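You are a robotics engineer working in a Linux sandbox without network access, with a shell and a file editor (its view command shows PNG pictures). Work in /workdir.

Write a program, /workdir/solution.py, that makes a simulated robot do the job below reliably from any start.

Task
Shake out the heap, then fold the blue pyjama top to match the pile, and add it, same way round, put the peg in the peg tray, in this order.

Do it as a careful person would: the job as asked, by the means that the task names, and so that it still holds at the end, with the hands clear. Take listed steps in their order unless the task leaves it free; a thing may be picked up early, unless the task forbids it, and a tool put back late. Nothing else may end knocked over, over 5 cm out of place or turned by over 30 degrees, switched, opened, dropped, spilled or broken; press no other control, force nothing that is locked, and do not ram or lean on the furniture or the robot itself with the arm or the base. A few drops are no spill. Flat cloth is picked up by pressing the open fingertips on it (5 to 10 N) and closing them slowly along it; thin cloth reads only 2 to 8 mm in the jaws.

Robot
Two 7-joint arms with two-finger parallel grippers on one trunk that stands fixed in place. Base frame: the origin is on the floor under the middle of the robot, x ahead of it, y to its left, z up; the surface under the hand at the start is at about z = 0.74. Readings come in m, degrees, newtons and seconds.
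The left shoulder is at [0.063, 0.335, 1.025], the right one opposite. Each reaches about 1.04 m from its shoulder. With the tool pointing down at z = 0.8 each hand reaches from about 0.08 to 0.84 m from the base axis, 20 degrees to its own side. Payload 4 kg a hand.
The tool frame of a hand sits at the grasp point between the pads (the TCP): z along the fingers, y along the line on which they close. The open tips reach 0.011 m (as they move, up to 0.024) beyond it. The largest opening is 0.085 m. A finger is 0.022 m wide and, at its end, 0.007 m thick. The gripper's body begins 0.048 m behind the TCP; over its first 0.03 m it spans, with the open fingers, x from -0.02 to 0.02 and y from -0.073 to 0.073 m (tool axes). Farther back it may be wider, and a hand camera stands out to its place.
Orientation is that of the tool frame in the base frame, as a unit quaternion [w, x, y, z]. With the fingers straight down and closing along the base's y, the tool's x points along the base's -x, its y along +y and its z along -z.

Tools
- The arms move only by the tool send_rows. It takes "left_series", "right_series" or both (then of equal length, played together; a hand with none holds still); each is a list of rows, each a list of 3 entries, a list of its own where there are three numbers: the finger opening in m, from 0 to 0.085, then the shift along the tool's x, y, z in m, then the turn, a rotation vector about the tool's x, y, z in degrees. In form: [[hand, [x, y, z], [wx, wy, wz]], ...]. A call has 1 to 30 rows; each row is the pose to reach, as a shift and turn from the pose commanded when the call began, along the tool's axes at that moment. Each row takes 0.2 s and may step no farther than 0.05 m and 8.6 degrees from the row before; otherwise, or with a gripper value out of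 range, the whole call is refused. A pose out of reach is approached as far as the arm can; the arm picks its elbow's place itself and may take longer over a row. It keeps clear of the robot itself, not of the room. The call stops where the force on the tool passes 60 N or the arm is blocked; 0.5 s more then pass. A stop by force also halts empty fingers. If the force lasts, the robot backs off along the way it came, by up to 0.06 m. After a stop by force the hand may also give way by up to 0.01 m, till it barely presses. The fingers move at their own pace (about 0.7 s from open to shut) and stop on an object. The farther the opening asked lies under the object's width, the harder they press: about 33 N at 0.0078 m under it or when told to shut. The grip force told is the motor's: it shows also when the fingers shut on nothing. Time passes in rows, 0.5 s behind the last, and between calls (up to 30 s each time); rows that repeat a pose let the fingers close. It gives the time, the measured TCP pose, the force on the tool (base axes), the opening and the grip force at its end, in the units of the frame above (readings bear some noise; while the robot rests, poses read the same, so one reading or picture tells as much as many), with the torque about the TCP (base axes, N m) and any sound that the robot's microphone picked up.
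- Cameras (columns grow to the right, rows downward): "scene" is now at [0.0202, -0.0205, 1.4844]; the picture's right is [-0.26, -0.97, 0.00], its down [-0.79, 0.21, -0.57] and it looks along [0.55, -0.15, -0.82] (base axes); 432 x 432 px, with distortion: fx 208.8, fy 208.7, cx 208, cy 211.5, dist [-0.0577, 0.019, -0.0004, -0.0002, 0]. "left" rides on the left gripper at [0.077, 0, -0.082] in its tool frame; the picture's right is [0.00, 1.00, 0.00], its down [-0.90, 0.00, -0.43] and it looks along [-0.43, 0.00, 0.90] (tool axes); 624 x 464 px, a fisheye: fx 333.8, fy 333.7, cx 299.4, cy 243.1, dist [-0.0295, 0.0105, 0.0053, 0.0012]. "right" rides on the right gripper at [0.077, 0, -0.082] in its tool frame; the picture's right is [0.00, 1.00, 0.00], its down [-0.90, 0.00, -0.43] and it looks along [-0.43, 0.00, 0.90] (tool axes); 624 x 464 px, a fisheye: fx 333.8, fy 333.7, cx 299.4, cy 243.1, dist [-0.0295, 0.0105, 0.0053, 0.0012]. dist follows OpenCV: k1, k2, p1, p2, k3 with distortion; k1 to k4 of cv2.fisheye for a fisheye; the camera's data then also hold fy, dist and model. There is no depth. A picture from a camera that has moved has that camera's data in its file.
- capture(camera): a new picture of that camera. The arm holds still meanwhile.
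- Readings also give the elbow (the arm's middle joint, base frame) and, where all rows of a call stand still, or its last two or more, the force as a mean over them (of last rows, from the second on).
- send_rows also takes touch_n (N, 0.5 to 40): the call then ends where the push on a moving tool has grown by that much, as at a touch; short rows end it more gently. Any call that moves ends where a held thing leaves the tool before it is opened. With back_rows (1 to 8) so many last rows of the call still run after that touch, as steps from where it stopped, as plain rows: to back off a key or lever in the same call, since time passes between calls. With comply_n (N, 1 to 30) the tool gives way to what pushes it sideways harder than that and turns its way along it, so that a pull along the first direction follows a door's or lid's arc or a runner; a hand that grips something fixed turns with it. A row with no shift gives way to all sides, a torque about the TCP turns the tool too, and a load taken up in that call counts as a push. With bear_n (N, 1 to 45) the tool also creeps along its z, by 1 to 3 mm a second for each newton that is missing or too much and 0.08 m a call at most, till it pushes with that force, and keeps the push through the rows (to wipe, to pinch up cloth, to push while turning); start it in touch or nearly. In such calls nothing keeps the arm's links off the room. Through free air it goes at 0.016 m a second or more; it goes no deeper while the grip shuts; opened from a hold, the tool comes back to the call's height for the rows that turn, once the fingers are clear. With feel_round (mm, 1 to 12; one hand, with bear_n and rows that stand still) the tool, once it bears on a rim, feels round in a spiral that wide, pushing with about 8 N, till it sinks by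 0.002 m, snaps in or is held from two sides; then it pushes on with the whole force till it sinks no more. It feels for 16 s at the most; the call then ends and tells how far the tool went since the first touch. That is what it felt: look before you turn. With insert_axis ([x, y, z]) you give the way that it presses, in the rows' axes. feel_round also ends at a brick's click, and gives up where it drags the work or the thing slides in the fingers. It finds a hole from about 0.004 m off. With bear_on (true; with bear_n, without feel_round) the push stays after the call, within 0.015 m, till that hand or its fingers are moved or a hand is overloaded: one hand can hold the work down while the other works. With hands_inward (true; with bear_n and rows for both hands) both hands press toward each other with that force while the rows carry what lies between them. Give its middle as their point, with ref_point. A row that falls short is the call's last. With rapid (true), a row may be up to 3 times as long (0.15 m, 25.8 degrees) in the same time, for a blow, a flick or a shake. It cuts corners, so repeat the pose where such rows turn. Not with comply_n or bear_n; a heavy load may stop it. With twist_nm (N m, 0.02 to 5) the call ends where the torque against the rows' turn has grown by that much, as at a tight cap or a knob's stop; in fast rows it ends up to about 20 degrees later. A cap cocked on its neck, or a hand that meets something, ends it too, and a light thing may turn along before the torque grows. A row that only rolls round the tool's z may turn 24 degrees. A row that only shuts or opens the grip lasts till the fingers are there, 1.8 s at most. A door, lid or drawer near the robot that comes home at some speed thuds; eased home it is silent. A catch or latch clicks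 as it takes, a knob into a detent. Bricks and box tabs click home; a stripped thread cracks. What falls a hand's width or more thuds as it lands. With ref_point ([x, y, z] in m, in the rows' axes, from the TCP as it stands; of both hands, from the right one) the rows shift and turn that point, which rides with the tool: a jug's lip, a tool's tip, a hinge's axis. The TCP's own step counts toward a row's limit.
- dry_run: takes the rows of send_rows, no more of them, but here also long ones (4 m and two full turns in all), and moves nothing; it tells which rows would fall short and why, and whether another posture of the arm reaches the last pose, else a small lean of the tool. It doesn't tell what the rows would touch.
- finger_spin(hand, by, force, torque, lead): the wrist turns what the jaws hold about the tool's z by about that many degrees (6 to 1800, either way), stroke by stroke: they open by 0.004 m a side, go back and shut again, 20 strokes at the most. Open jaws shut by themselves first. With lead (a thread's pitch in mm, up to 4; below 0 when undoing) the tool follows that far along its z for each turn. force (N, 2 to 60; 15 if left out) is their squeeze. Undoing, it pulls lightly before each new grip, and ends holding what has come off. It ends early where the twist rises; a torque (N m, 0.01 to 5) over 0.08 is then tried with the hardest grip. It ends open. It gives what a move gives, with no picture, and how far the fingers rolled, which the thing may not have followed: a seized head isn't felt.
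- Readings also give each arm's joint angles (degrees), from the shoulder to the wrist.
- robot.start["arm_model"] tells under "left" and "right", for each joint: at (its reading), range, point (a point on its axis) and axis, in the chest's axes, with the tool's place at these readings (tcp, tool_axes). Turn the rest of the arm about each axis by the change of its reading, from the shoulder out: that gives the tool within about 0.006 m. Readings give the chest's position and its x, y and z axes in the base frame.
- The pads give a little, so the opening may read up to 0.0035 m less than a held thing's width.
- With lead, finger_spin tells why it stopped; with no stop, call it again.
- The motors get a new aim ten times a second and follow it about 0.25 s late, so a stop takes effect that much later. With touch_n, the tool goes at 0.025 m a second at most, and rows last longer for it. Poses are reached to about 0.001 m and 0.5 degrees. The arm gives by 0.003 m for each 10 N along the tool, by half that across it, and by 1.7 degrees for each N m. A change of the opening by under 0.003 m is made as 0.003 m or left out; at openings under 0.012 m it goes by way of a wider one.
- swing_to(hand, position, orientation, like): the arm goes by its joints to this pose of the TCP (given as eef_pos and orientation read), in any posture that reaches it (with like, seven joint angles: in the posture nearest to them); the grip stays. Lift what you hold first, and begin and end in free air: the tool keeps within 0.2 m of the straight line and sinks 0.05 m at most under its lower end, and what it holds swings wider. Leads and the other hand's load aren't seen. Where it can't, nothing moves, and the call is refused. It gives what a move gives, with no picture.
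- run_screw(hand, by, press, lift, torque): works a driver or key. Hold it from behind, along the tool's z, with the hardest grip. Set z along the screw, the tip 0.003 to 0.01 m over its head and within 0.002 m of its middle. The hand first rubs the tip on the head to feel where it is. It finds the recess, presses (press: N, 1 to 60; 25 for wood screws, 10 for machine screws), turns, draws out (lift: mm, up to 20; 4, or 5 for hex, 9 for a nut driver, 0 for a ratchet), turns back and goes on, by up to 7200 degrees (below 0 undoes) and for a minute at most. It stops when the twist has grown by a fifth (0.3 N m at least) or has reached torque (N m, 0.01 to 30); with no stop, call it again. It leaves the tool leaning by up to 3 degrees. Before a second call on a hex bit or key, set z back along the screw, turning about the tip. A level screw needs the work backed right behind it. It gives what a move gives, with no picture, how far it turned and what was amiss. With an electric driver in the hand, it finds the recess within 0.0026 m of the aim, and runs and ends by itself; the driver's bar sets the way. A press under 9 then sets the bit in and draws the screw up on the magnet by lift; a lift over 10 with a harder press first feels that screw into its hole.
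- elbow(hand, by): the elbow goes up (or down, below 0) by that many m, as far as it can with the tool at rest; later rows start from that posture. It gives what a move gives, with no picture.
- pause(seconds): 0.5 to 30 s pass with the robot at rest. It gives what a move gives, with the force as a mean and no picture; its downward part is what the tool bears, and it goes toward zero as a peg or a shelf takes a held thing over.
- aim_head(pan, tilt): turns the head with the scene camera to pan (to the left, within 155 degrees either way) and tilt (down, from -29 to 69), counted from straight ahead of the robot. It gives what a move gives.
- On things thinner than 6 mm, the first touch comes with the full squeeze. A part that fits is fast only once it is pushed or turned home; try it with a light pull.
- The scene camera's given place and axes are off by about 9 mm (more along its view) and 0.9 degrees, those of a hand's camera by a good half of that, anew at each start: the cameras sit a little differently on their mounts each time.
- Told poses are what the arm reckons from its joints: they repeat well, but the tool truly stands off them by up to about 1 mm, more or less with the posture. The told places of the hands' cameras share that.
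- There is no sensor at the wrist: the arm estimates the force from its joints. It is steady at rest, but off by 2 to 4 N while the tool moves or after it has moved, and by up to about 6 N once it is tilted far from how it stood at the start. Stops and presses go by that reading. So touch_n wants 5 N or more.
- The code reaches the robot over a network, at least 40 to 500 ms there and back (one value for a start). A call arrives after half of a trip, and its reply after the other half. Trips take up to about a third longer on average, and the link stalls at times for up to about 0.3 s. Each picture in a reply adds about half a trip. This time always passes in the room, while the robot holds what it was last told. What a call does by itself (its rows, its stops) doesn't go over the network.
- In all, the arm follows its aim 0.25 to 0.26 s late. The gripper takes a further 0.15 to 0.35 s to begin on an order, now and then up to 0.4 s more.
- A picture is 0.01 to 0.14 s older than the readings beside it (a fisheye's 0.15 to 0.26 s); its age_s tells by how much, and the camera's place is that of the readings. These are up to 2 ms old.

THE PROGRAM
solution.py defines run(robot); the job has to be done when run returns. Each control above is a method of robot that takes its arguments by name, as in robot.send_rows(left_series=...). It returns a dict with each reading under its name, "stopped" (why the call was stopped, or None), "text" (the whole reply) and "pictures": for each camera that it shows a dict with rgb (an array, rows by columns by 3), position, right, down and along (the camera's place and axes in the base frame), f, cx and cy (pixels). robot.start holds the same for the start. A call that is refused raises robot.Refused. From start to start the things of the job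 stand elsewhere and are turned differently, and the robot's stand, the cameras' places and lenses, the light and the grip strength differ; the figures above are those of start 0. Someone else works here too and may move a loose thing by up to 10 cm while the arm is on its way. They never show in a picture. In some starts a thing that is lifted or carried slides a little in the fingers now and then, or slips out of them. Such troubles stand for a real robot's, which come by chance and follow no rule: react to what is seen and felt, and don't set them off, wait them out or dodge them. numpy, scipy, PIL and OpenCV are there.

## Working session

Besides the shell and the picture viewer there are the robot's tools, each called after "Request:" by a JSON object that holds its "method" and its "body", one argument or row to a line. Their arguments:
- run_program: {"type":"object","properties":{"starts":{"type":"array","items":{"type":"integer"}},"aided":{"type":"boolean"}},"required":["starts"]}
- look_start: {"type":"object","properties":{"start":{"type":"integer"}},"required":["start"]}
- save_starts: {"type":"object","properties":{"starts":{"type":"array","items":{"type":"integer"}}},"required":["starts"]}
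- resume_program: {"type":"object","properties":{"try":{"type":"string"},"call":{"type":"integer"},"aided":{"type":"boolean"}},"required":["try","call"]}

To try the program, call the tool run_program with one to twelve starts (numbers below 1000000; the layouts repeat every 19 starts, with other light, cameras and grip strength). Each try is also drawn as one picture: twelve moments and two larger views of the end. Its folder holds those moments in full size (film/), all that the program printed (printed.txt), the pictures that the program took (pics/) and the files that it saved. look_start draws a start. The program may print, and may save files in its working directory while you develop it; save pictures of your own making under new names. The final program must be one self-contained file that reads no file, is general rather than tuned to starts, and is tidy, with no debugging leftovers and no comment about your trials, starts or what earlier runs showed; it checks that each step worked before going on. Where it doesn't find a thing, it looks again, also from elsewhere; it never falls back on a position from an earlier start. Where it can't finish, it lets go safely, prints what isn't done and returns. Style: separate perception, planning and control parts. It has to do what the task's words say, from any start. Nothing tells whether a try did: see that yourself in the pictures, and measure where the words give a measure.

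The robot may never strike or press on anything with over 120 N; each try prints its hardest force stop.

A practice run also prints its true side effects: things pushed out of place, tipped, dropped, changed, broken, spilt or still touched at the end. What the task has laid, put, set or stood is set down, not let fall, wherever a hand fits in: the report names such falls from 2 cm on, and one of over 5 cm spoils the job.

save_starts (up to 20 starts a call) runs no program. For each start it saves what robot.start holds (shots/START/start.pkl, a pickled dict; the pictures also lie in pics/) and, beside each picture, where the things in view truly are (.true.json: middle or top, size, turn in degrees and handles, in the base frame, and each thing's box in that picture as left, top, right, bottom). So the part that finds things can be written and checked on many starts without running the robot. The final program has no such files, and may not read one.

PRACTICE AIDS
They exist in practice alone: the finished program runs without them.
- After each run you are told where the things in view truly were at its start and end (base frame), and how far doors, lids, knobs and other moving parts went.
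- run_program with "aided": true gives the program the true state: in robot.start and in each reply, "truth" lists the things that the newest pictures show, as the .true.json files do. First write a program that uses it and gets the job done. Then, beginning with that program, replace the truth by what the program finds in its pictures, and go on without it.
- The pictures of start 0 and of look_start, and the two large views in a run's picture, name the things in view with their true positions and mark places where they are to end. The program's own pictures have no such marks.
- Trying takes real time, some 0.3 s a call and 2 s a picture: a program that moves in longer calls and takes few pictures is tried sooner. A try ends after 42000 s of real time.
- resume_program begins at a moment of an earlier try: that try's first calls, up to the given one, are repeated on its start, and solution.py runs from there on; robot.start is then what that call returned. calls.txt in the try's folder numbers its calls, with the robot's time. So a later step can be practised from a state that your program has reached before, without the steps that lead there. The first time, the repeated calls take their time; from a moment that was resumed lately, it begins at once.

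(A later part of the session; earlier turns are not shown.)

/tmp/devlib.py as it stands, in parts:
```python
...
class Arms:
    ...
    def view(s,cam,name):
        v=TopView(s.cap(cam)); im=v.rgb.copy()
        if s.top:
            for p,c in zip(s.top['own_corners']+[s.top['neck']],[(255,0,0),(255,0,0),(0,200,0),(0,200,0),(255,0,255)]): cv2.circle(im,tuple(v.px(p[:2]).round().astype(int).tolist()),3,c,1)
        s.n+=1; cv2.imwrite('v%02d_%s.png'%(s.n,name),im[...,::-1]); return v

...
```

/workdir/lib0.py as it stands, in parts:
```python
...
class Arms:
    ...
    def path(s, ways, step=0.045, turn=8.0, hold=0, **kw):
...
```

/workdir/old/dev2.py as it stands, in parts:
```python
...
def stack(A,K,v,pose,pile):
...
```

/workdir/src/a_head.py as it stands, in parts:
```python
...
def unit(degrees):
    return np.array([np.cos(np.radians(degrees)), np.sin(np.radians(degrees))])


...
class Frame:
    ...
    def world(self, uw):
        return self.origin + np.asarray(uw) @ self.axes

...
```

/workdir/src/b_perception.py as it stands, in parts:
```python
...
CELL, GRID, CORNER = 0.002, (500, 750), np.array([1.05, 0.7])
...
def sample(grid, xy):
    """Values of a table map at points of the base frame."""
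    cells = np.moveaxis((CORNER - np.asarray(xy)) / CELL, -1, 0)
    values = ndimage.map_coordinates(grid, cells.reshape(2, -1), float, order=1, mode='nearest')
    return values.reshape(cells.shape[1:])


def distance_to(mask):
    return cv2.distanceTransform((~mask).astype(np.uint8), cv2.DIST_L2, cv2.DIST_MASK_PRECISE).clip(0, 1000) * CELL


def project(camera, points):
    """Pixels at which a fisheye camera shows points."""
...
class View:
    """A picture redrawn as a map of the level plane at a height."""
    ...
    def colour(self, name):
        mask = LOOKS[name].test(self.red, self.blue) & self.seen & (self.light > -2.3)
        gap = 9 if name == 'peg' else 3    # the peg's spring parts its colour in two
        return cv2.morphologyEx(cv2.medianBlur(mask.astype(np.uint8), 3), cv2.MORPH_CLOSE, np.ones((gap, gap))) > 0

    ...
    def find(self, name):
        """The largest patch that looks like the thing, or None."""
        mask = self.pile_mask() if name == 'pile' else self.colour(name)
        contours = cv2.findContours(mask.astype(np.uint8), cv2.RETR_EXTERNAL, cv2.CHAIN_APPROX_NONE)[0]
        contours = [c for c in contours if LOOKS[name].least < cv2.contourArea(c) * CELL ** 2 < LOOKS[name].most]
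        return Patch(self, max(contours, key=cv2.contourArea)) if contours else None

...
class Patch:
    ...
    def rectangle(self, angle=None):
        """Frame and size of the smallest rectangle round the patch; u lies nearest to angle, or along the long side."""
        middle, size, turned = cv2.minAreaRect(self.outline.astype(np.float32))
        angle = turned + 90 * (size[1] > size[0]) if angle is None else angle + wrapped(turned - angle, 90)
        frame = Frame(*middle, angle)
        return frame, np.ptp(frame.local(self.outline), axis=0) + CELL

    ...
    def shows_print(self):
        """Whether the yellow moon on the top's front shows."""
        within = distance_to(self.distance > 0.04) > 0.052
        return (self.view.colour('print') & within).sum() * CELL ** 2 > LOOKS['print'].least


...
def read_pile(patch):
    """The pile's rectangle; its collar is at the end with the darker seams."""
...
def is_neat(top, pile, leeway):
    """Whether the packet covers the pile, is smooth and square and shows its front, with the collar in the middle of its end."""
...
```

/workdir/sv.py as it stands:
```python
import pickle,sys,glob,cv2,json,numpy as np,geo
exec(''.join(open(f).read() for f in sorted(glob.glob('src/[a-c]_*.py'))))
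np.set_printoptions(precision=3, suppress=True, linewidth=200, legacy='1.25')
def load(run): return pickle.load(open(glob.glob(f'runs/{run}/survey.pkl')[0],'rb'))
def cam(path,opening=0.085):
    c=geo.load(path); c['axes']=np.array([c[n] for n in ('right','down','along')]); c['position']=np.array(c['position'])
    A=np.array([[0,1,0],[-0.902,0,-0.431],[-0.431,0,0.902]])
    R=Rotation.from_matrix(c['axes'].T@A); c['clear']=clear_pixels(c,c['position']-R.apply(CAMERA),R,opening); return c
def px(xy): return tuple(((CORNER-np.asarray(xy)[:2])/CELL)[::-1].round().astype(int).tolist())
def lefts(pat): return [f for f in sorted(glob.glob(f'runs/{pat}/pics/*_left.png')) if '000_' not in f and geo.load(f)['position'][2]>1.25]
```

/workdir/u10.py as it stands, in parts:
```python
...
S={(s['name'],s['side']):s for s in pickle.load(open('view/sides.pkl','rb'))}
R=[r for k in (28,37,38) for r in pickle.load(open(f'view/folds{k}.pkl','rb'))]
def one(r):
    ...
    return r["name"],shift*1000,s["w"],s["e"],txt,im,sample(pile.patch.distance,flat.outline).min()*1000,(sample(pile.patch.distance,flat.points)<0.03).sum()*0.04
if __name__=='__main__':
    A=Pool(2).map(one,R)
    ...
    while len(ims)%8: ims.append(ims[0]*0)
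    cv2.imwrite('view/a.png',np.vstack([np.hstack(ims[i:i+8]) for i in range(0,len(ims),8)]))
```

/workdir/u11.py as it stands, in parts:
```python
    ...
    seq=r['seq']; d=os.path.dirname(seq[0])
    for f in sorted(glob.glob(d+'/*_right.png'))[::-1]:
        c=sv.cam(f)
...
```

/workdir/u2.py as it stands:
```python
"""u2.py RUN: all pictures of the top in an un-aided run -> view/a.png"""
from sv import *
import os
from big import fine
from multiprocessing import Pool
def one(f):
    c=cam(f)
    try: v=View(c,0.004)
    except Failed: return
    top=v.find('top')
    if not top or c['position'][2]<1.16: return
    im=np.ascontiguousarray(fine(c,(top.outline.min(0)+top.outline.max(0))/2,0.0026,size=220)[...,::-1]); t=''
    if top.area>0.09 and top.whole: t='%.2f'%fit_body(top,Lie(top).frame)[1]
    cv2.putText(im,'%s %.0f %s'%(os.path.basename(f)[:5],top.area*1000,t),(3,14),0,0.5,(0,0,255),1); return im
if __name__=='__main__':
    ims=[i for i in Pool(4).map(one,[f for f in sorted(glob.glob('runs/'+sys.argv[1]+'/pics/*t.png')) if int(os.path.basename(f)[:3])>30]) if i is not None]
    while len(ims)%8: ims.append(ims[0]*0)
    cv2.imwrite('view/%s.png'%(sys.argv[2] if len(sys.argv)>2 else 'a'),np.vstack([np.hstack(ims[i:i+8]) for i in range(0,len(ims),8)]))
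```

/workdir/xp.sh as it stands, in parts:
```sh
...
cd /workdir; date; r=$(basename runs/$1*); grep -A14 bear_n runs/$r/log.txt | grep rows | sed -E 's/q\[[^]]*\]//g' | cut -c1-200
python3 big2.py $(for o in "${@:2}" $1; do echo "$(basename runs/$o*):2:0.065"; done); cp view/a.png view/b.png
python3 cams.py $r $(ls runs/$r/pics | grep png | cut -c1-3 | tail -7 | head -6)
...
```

View /workdir/view/c.png

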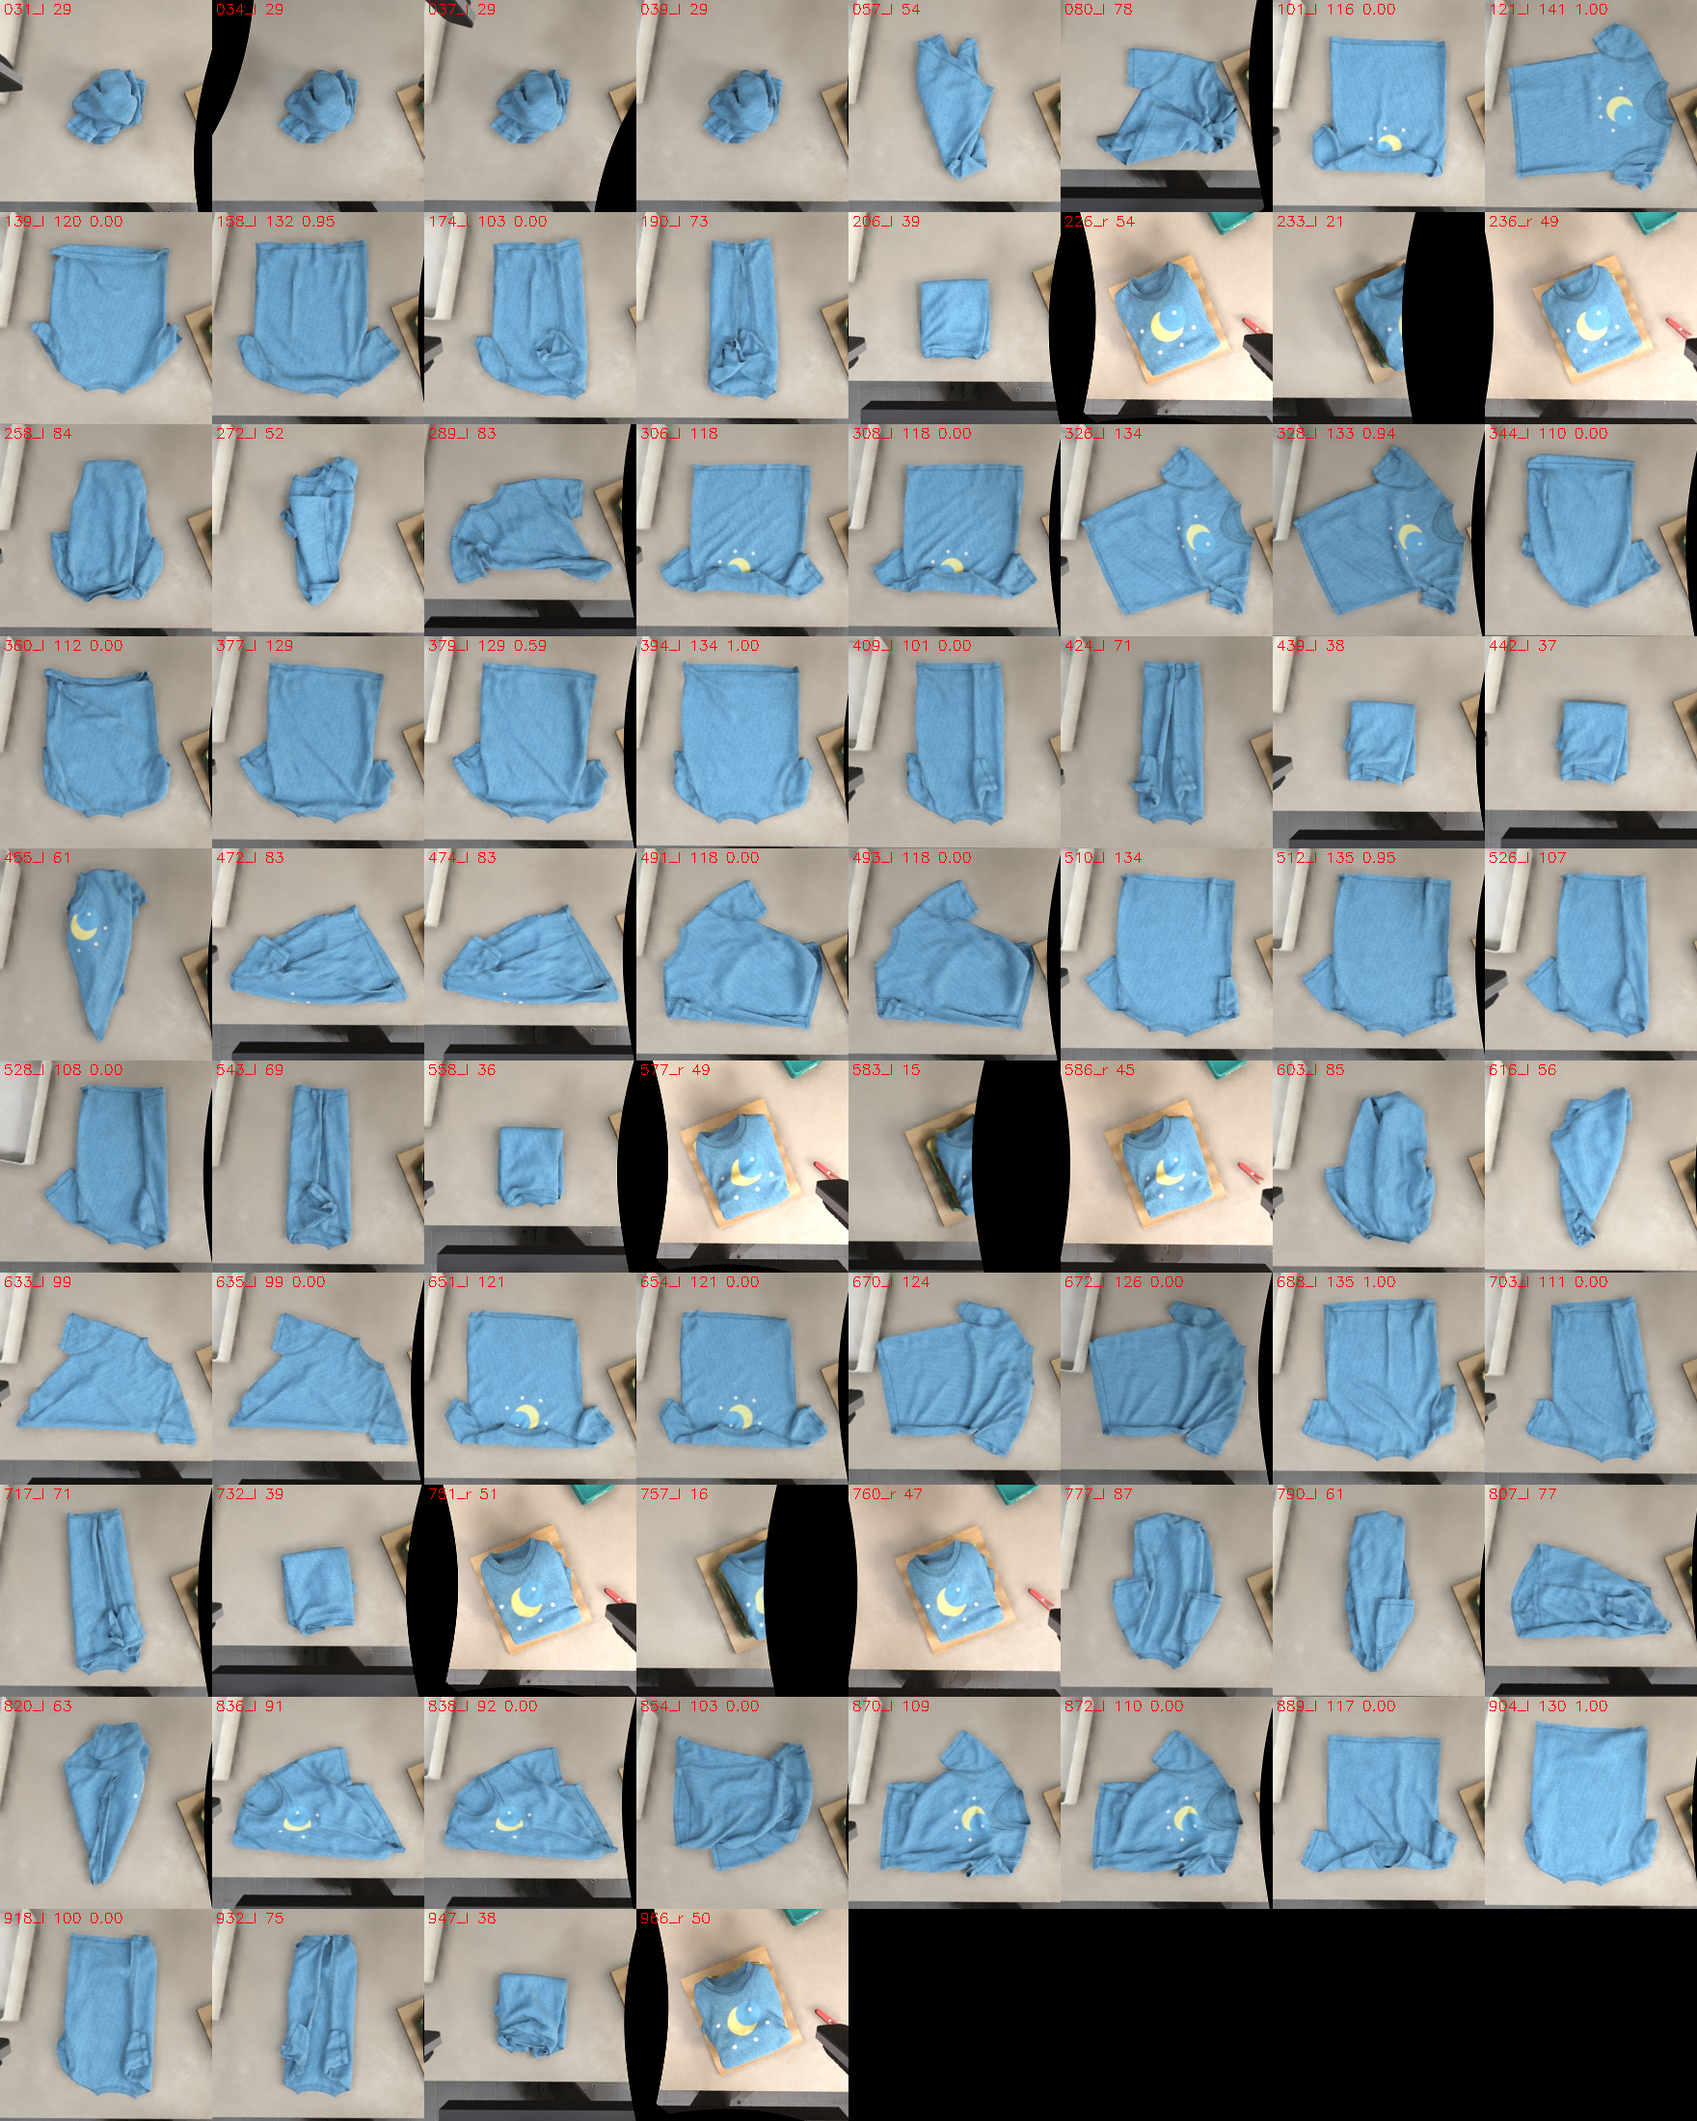

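View /workdir/runs/039_start119/film.png

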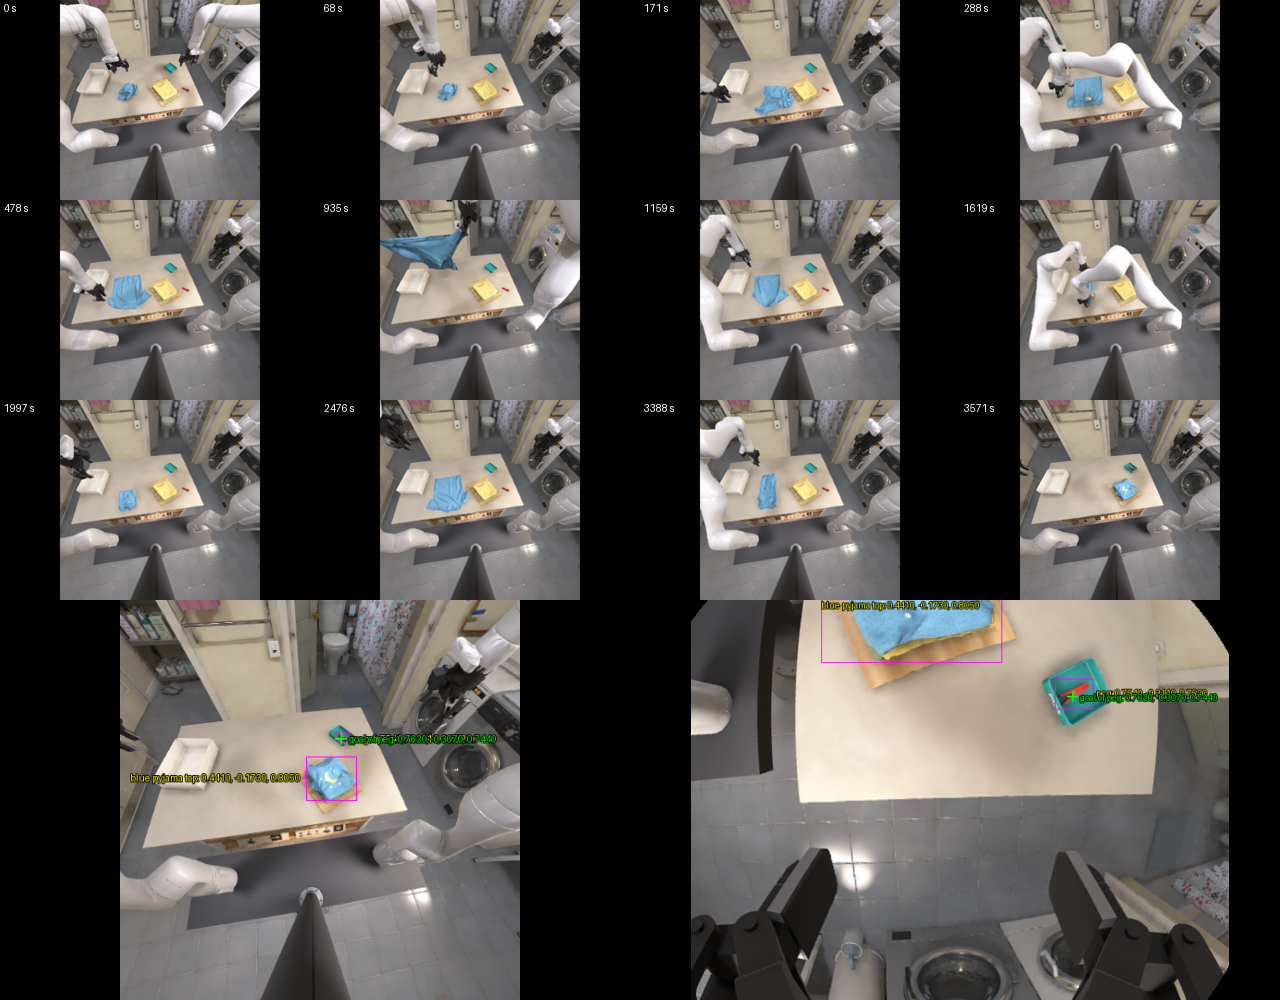

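```bash
cd /workdir && cat > u12.py <<'EOF'
"""cache of all packets on the pile"""
from sv import *
from multiprocessing import Pool
import os
R=[r for k in (28,37,38,39) for r in pickle.load(open(f'view/folds{k}.pkl','rb')) if len(r['seq'])>4]
def one(r):
    f4=r['seq'][4]; d=os.path.dirname(f4)
    for f in sorted(glob.glob(d+'/*_right.png'))[::-1]:
        if f>=f4 or abs(json.load(open(f[:-4]+'.json'))['position'][2]-1.19)>0.01: continue
        v=View(cam(f),0.037); p=v.find('pile')
        if p and p.whole and p.area>0.03 and (v.colour('top')&p.mask).sum()<100: pile=read_pile(p); break
    top=View(cam(f4),0.057).find('top')
    if not top: return
    bare=top.view.colour('pile') & (top.distance > 0.025) & (pile.patch.distance < 0.1)
    frame,size=top.rectangle(pile.frame.angle)
    slope = np.tensordot(unit(frame.angle), np.gradient(cv2.GaussianBlur(top.view.light, (0, 0), 0.8)), 1)
    plain = (top.distance < -0.012) & (distance_to(~top.view.colour('top')) > 0.007)
    u, w, slant = np.array(list(product(np.arange(-size[0] / 2, 0, CELL), (-0.03, 0, 0.03), np.linspace(-0.2, 0.2, 5)))).T[..., None]
    across = np.linspace(-0.045, 0.045, 31)
    sc=sample(slope * plain, frame.world(np.stack([u + slant * across, w + across], -1))).clip(-0.08, 0.08).mean(1); i=abs(sc).argmax()
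    if r['name'].startswith('039:115:154'):
        im=top.view.rgb[...,::-1].copy(); im2=im.copy(); im2[top.view.colour('pile')]=(255,0,255); im2[bare]=(0,0,255); x,y=px(top.middle); cv2.imwrite('view/b.png',cv2.resize(np.hstack([k[y-130:y+130,x-130:x+130] for k in (im,im2)]),None,fx=2.5,fy=2.5))
    return dict(name=r['name'],f=f4,pilef=f,angle=pile.frame.angle,bare=bare.sum()*0.04,print=top.shows_print(),pleat=sc[i],at=u[i,0]+size[0]/2,neat=is_neat(top,pile,0.75))
if __name__=='__main__':
    A=[a for a in Pool(2).map(one,R) if a]; pickle.dump(A,open('view/packets.pkl','wb'))
    for a in A:
        if a['bare']>0 or not a['print'] or a['name'].startswith('039:115'): print(a)
    ims=[]
    for a in sorted(A,key=lambda a:-abs(a['pleat']))[:35]:
        c=cam(a['f']); frame=View(c,0.057).find('top').rectangle(a['angle'])[0]
        uw=(np.array([135,125])-np.indices((270,250)).transpose(1,2,0))*0.001
        q=project(c,np.dstack([frame.world(uw),np.full((270,250),0.797)])).astype(np.float32)
        im=np.ascontiguousarray(np.clip((cv2.remap(c['rgb'],q,None,cv2.INTER_CUBIC)[...,::-1].astype(float)-40)*1.35,0,255).astype(np.uint8))
        cv2.putText(im,'%s %.0f at %.0f'%(a['name'],a['pleat']*1000,a['at']*1000),(3,12),0,0.5,(0,0,255),1); ims.append(im)
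    cv2.imwrite('view/a.png',np.vstack([np.hstack(ims[i:i+7]) for i in range(0,len(ims),7)]))
EOF
python3 u12.py
```

```text
{'name': '028:54:118', 'f': 'runs/028_start54/pics/189_right.png', 'pilef': 'runs/028_start54/pics/172_right.png', 'angle': 0.06043526902794838, 'bare': 0.16, 'print': True, 'pleat': 0.03140541999839088, 'at': 0.03200000000000003, 'neat': False}
{'name': '028:68:201', 'f': 'runs/028_start68/pics/269_right.png', 'pilef': 'runs/028_start68/pics/252_right.png', 'angle': -10.0032958984375, 'bare': 0.08, 'print': True, 'pleat': 0.009692096291308563, 'at': 0.05400000000000005, 'neat': True}
{'name': '039:115:154', 'f': 'runs/039_start115/pics/223_right.png', 'pilef': 'runs/039_start115/pics/206_right.png', 'angle': -1.2206192016601562, 'bare': 0.0, 'print': True, 'pleat': 0.009803733757270132, 'at': 0.050000000000000044, 'neat': False}
{'name': '039:115:597', 'f': 'runs/039_start115/pics/661_right.png', 'pilef': 'runs/039_start115/pics/646_right.png', 'angle': -1.9696731567382812, 'bare': 0.0, 'print': True, 'pleat': 0.008799924574535743, 'at': 0.02400000000000002, 'neat': True}
```

View /workdir/view/a.png

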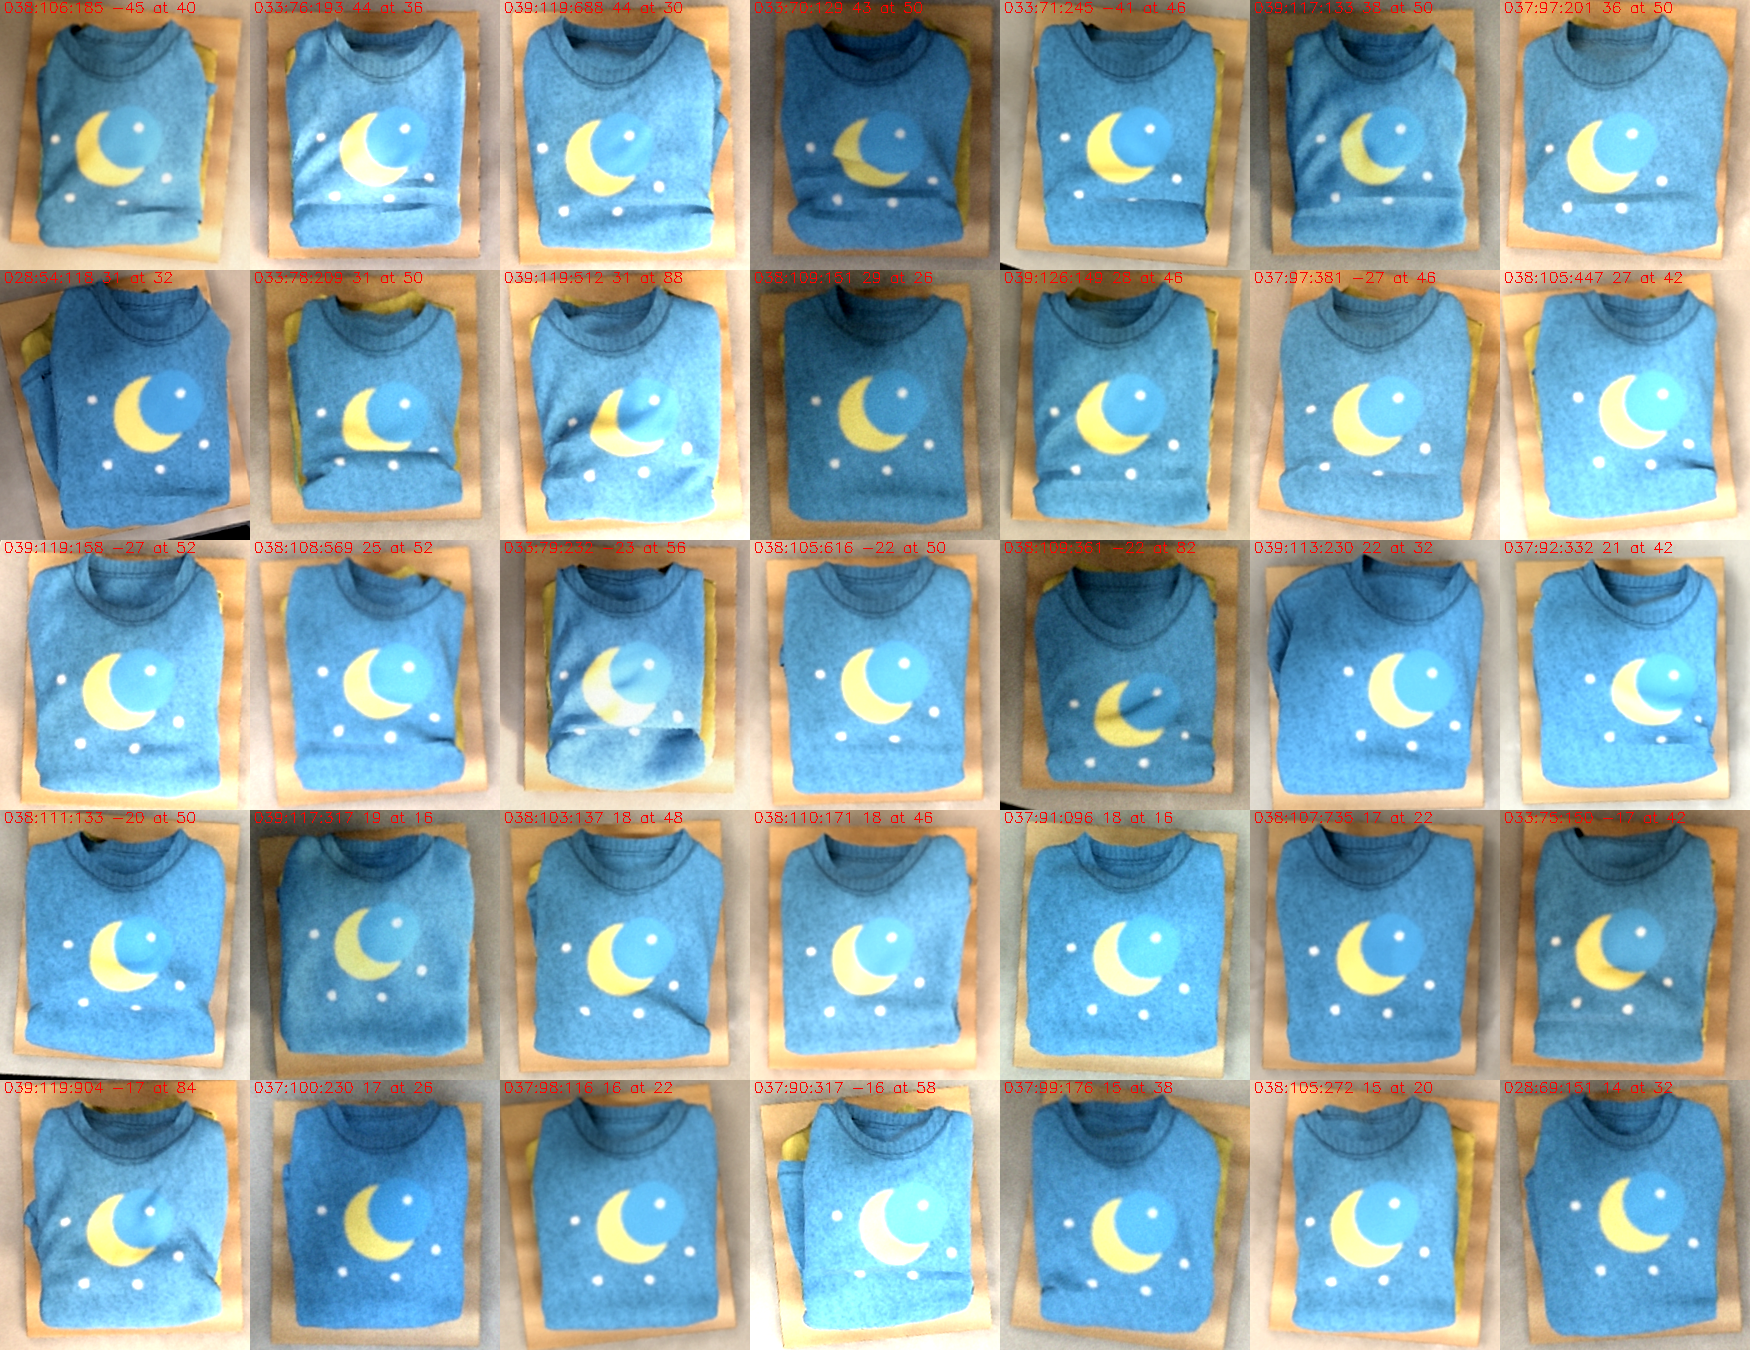

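View /workdir/view/b.png

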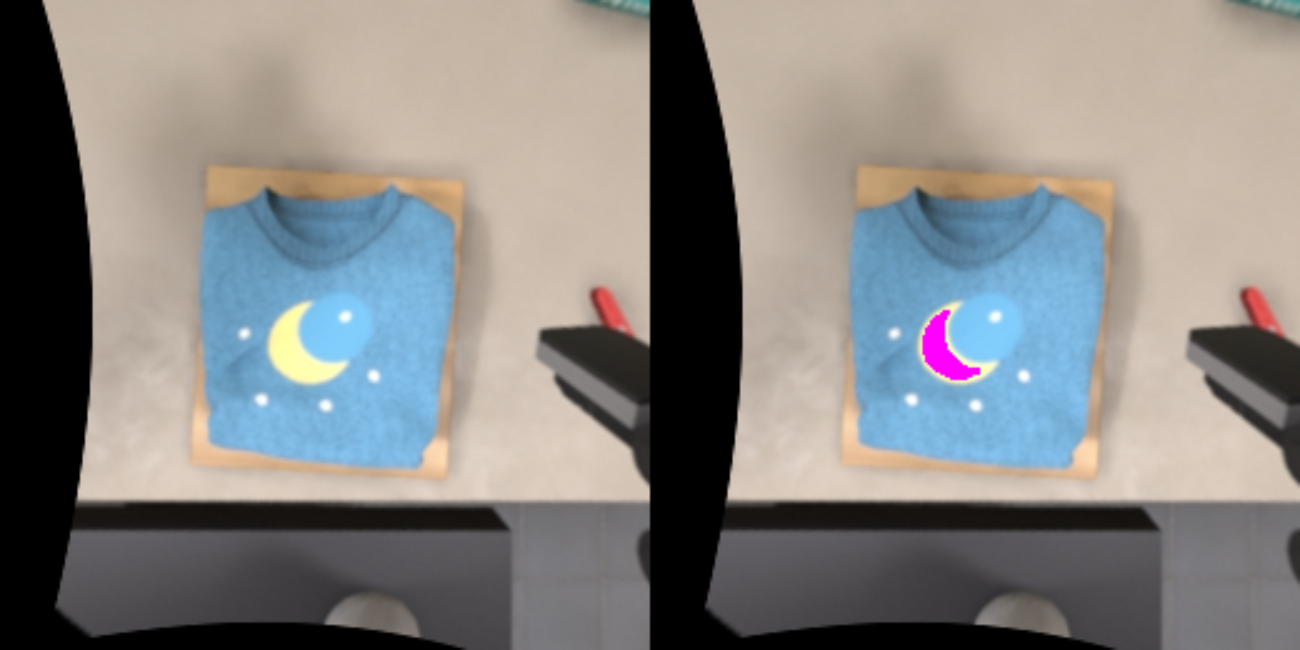

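```bash
cd /workdir && cat runs/039_*/calls.txt | cut -d' ' -f4- | sort | uniq -c; ls runs/039_start126; python3 u2.py 039_start114 e; python3 u2.py 039_start113 g; python3 - <<'EOF'
import cv2,numpy as np,glob
cv2.imwrite('view/e.png',np.vstack([cv2.imread('view/g.png'),np.zeros((20,1760,3),np.uint8),cv2.imread('view/e.png')]))
ims=[]
for d in sorted(glob.glob('runs/039_*')):
    im=cv2.imread(d+'/film.png')[600:]; im=np.hstack([im[:,120:520],im[:,690:1230]]); im=cv2.resize(im,None,fx=0.68,fy=0.68,interpolation=cv2.INTER_AREA); cv2.putText(im,d[-3:],(5,20),0,0.7,(0,0,255),2); ims.append(im)
cv2.imwrite('view/a.png',np.vstack([np.hstack(ims[i:i+3]) for i in range(0,12,3)]))
f=sorted(glob.glob('runs/039_start126/pics/*_right.png'))[-6:]; print(f)
ims=[cv2.imread(x) for x in f]; cv2.imwrite('view/b.png',np.vstack([np.hstack(ims[:3]),np.hstack(ims[3:])]))
EOF
```

```text
    560 capture
   2473 send_rows
   1219 swing_to
calls.txt
film
film.png
pics
printed.txt
solution.py
['runs/039_start126/pics/416_right.png', 'runs/039_start126/pics/418_right.png', 'runs/039_start126/pics/422_right.png', 'runs/039_start126/pics/427_right.png', 'runs/039_start126/pics/434_right.png', 'runs/039_start126/pics/435_right.png']
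```

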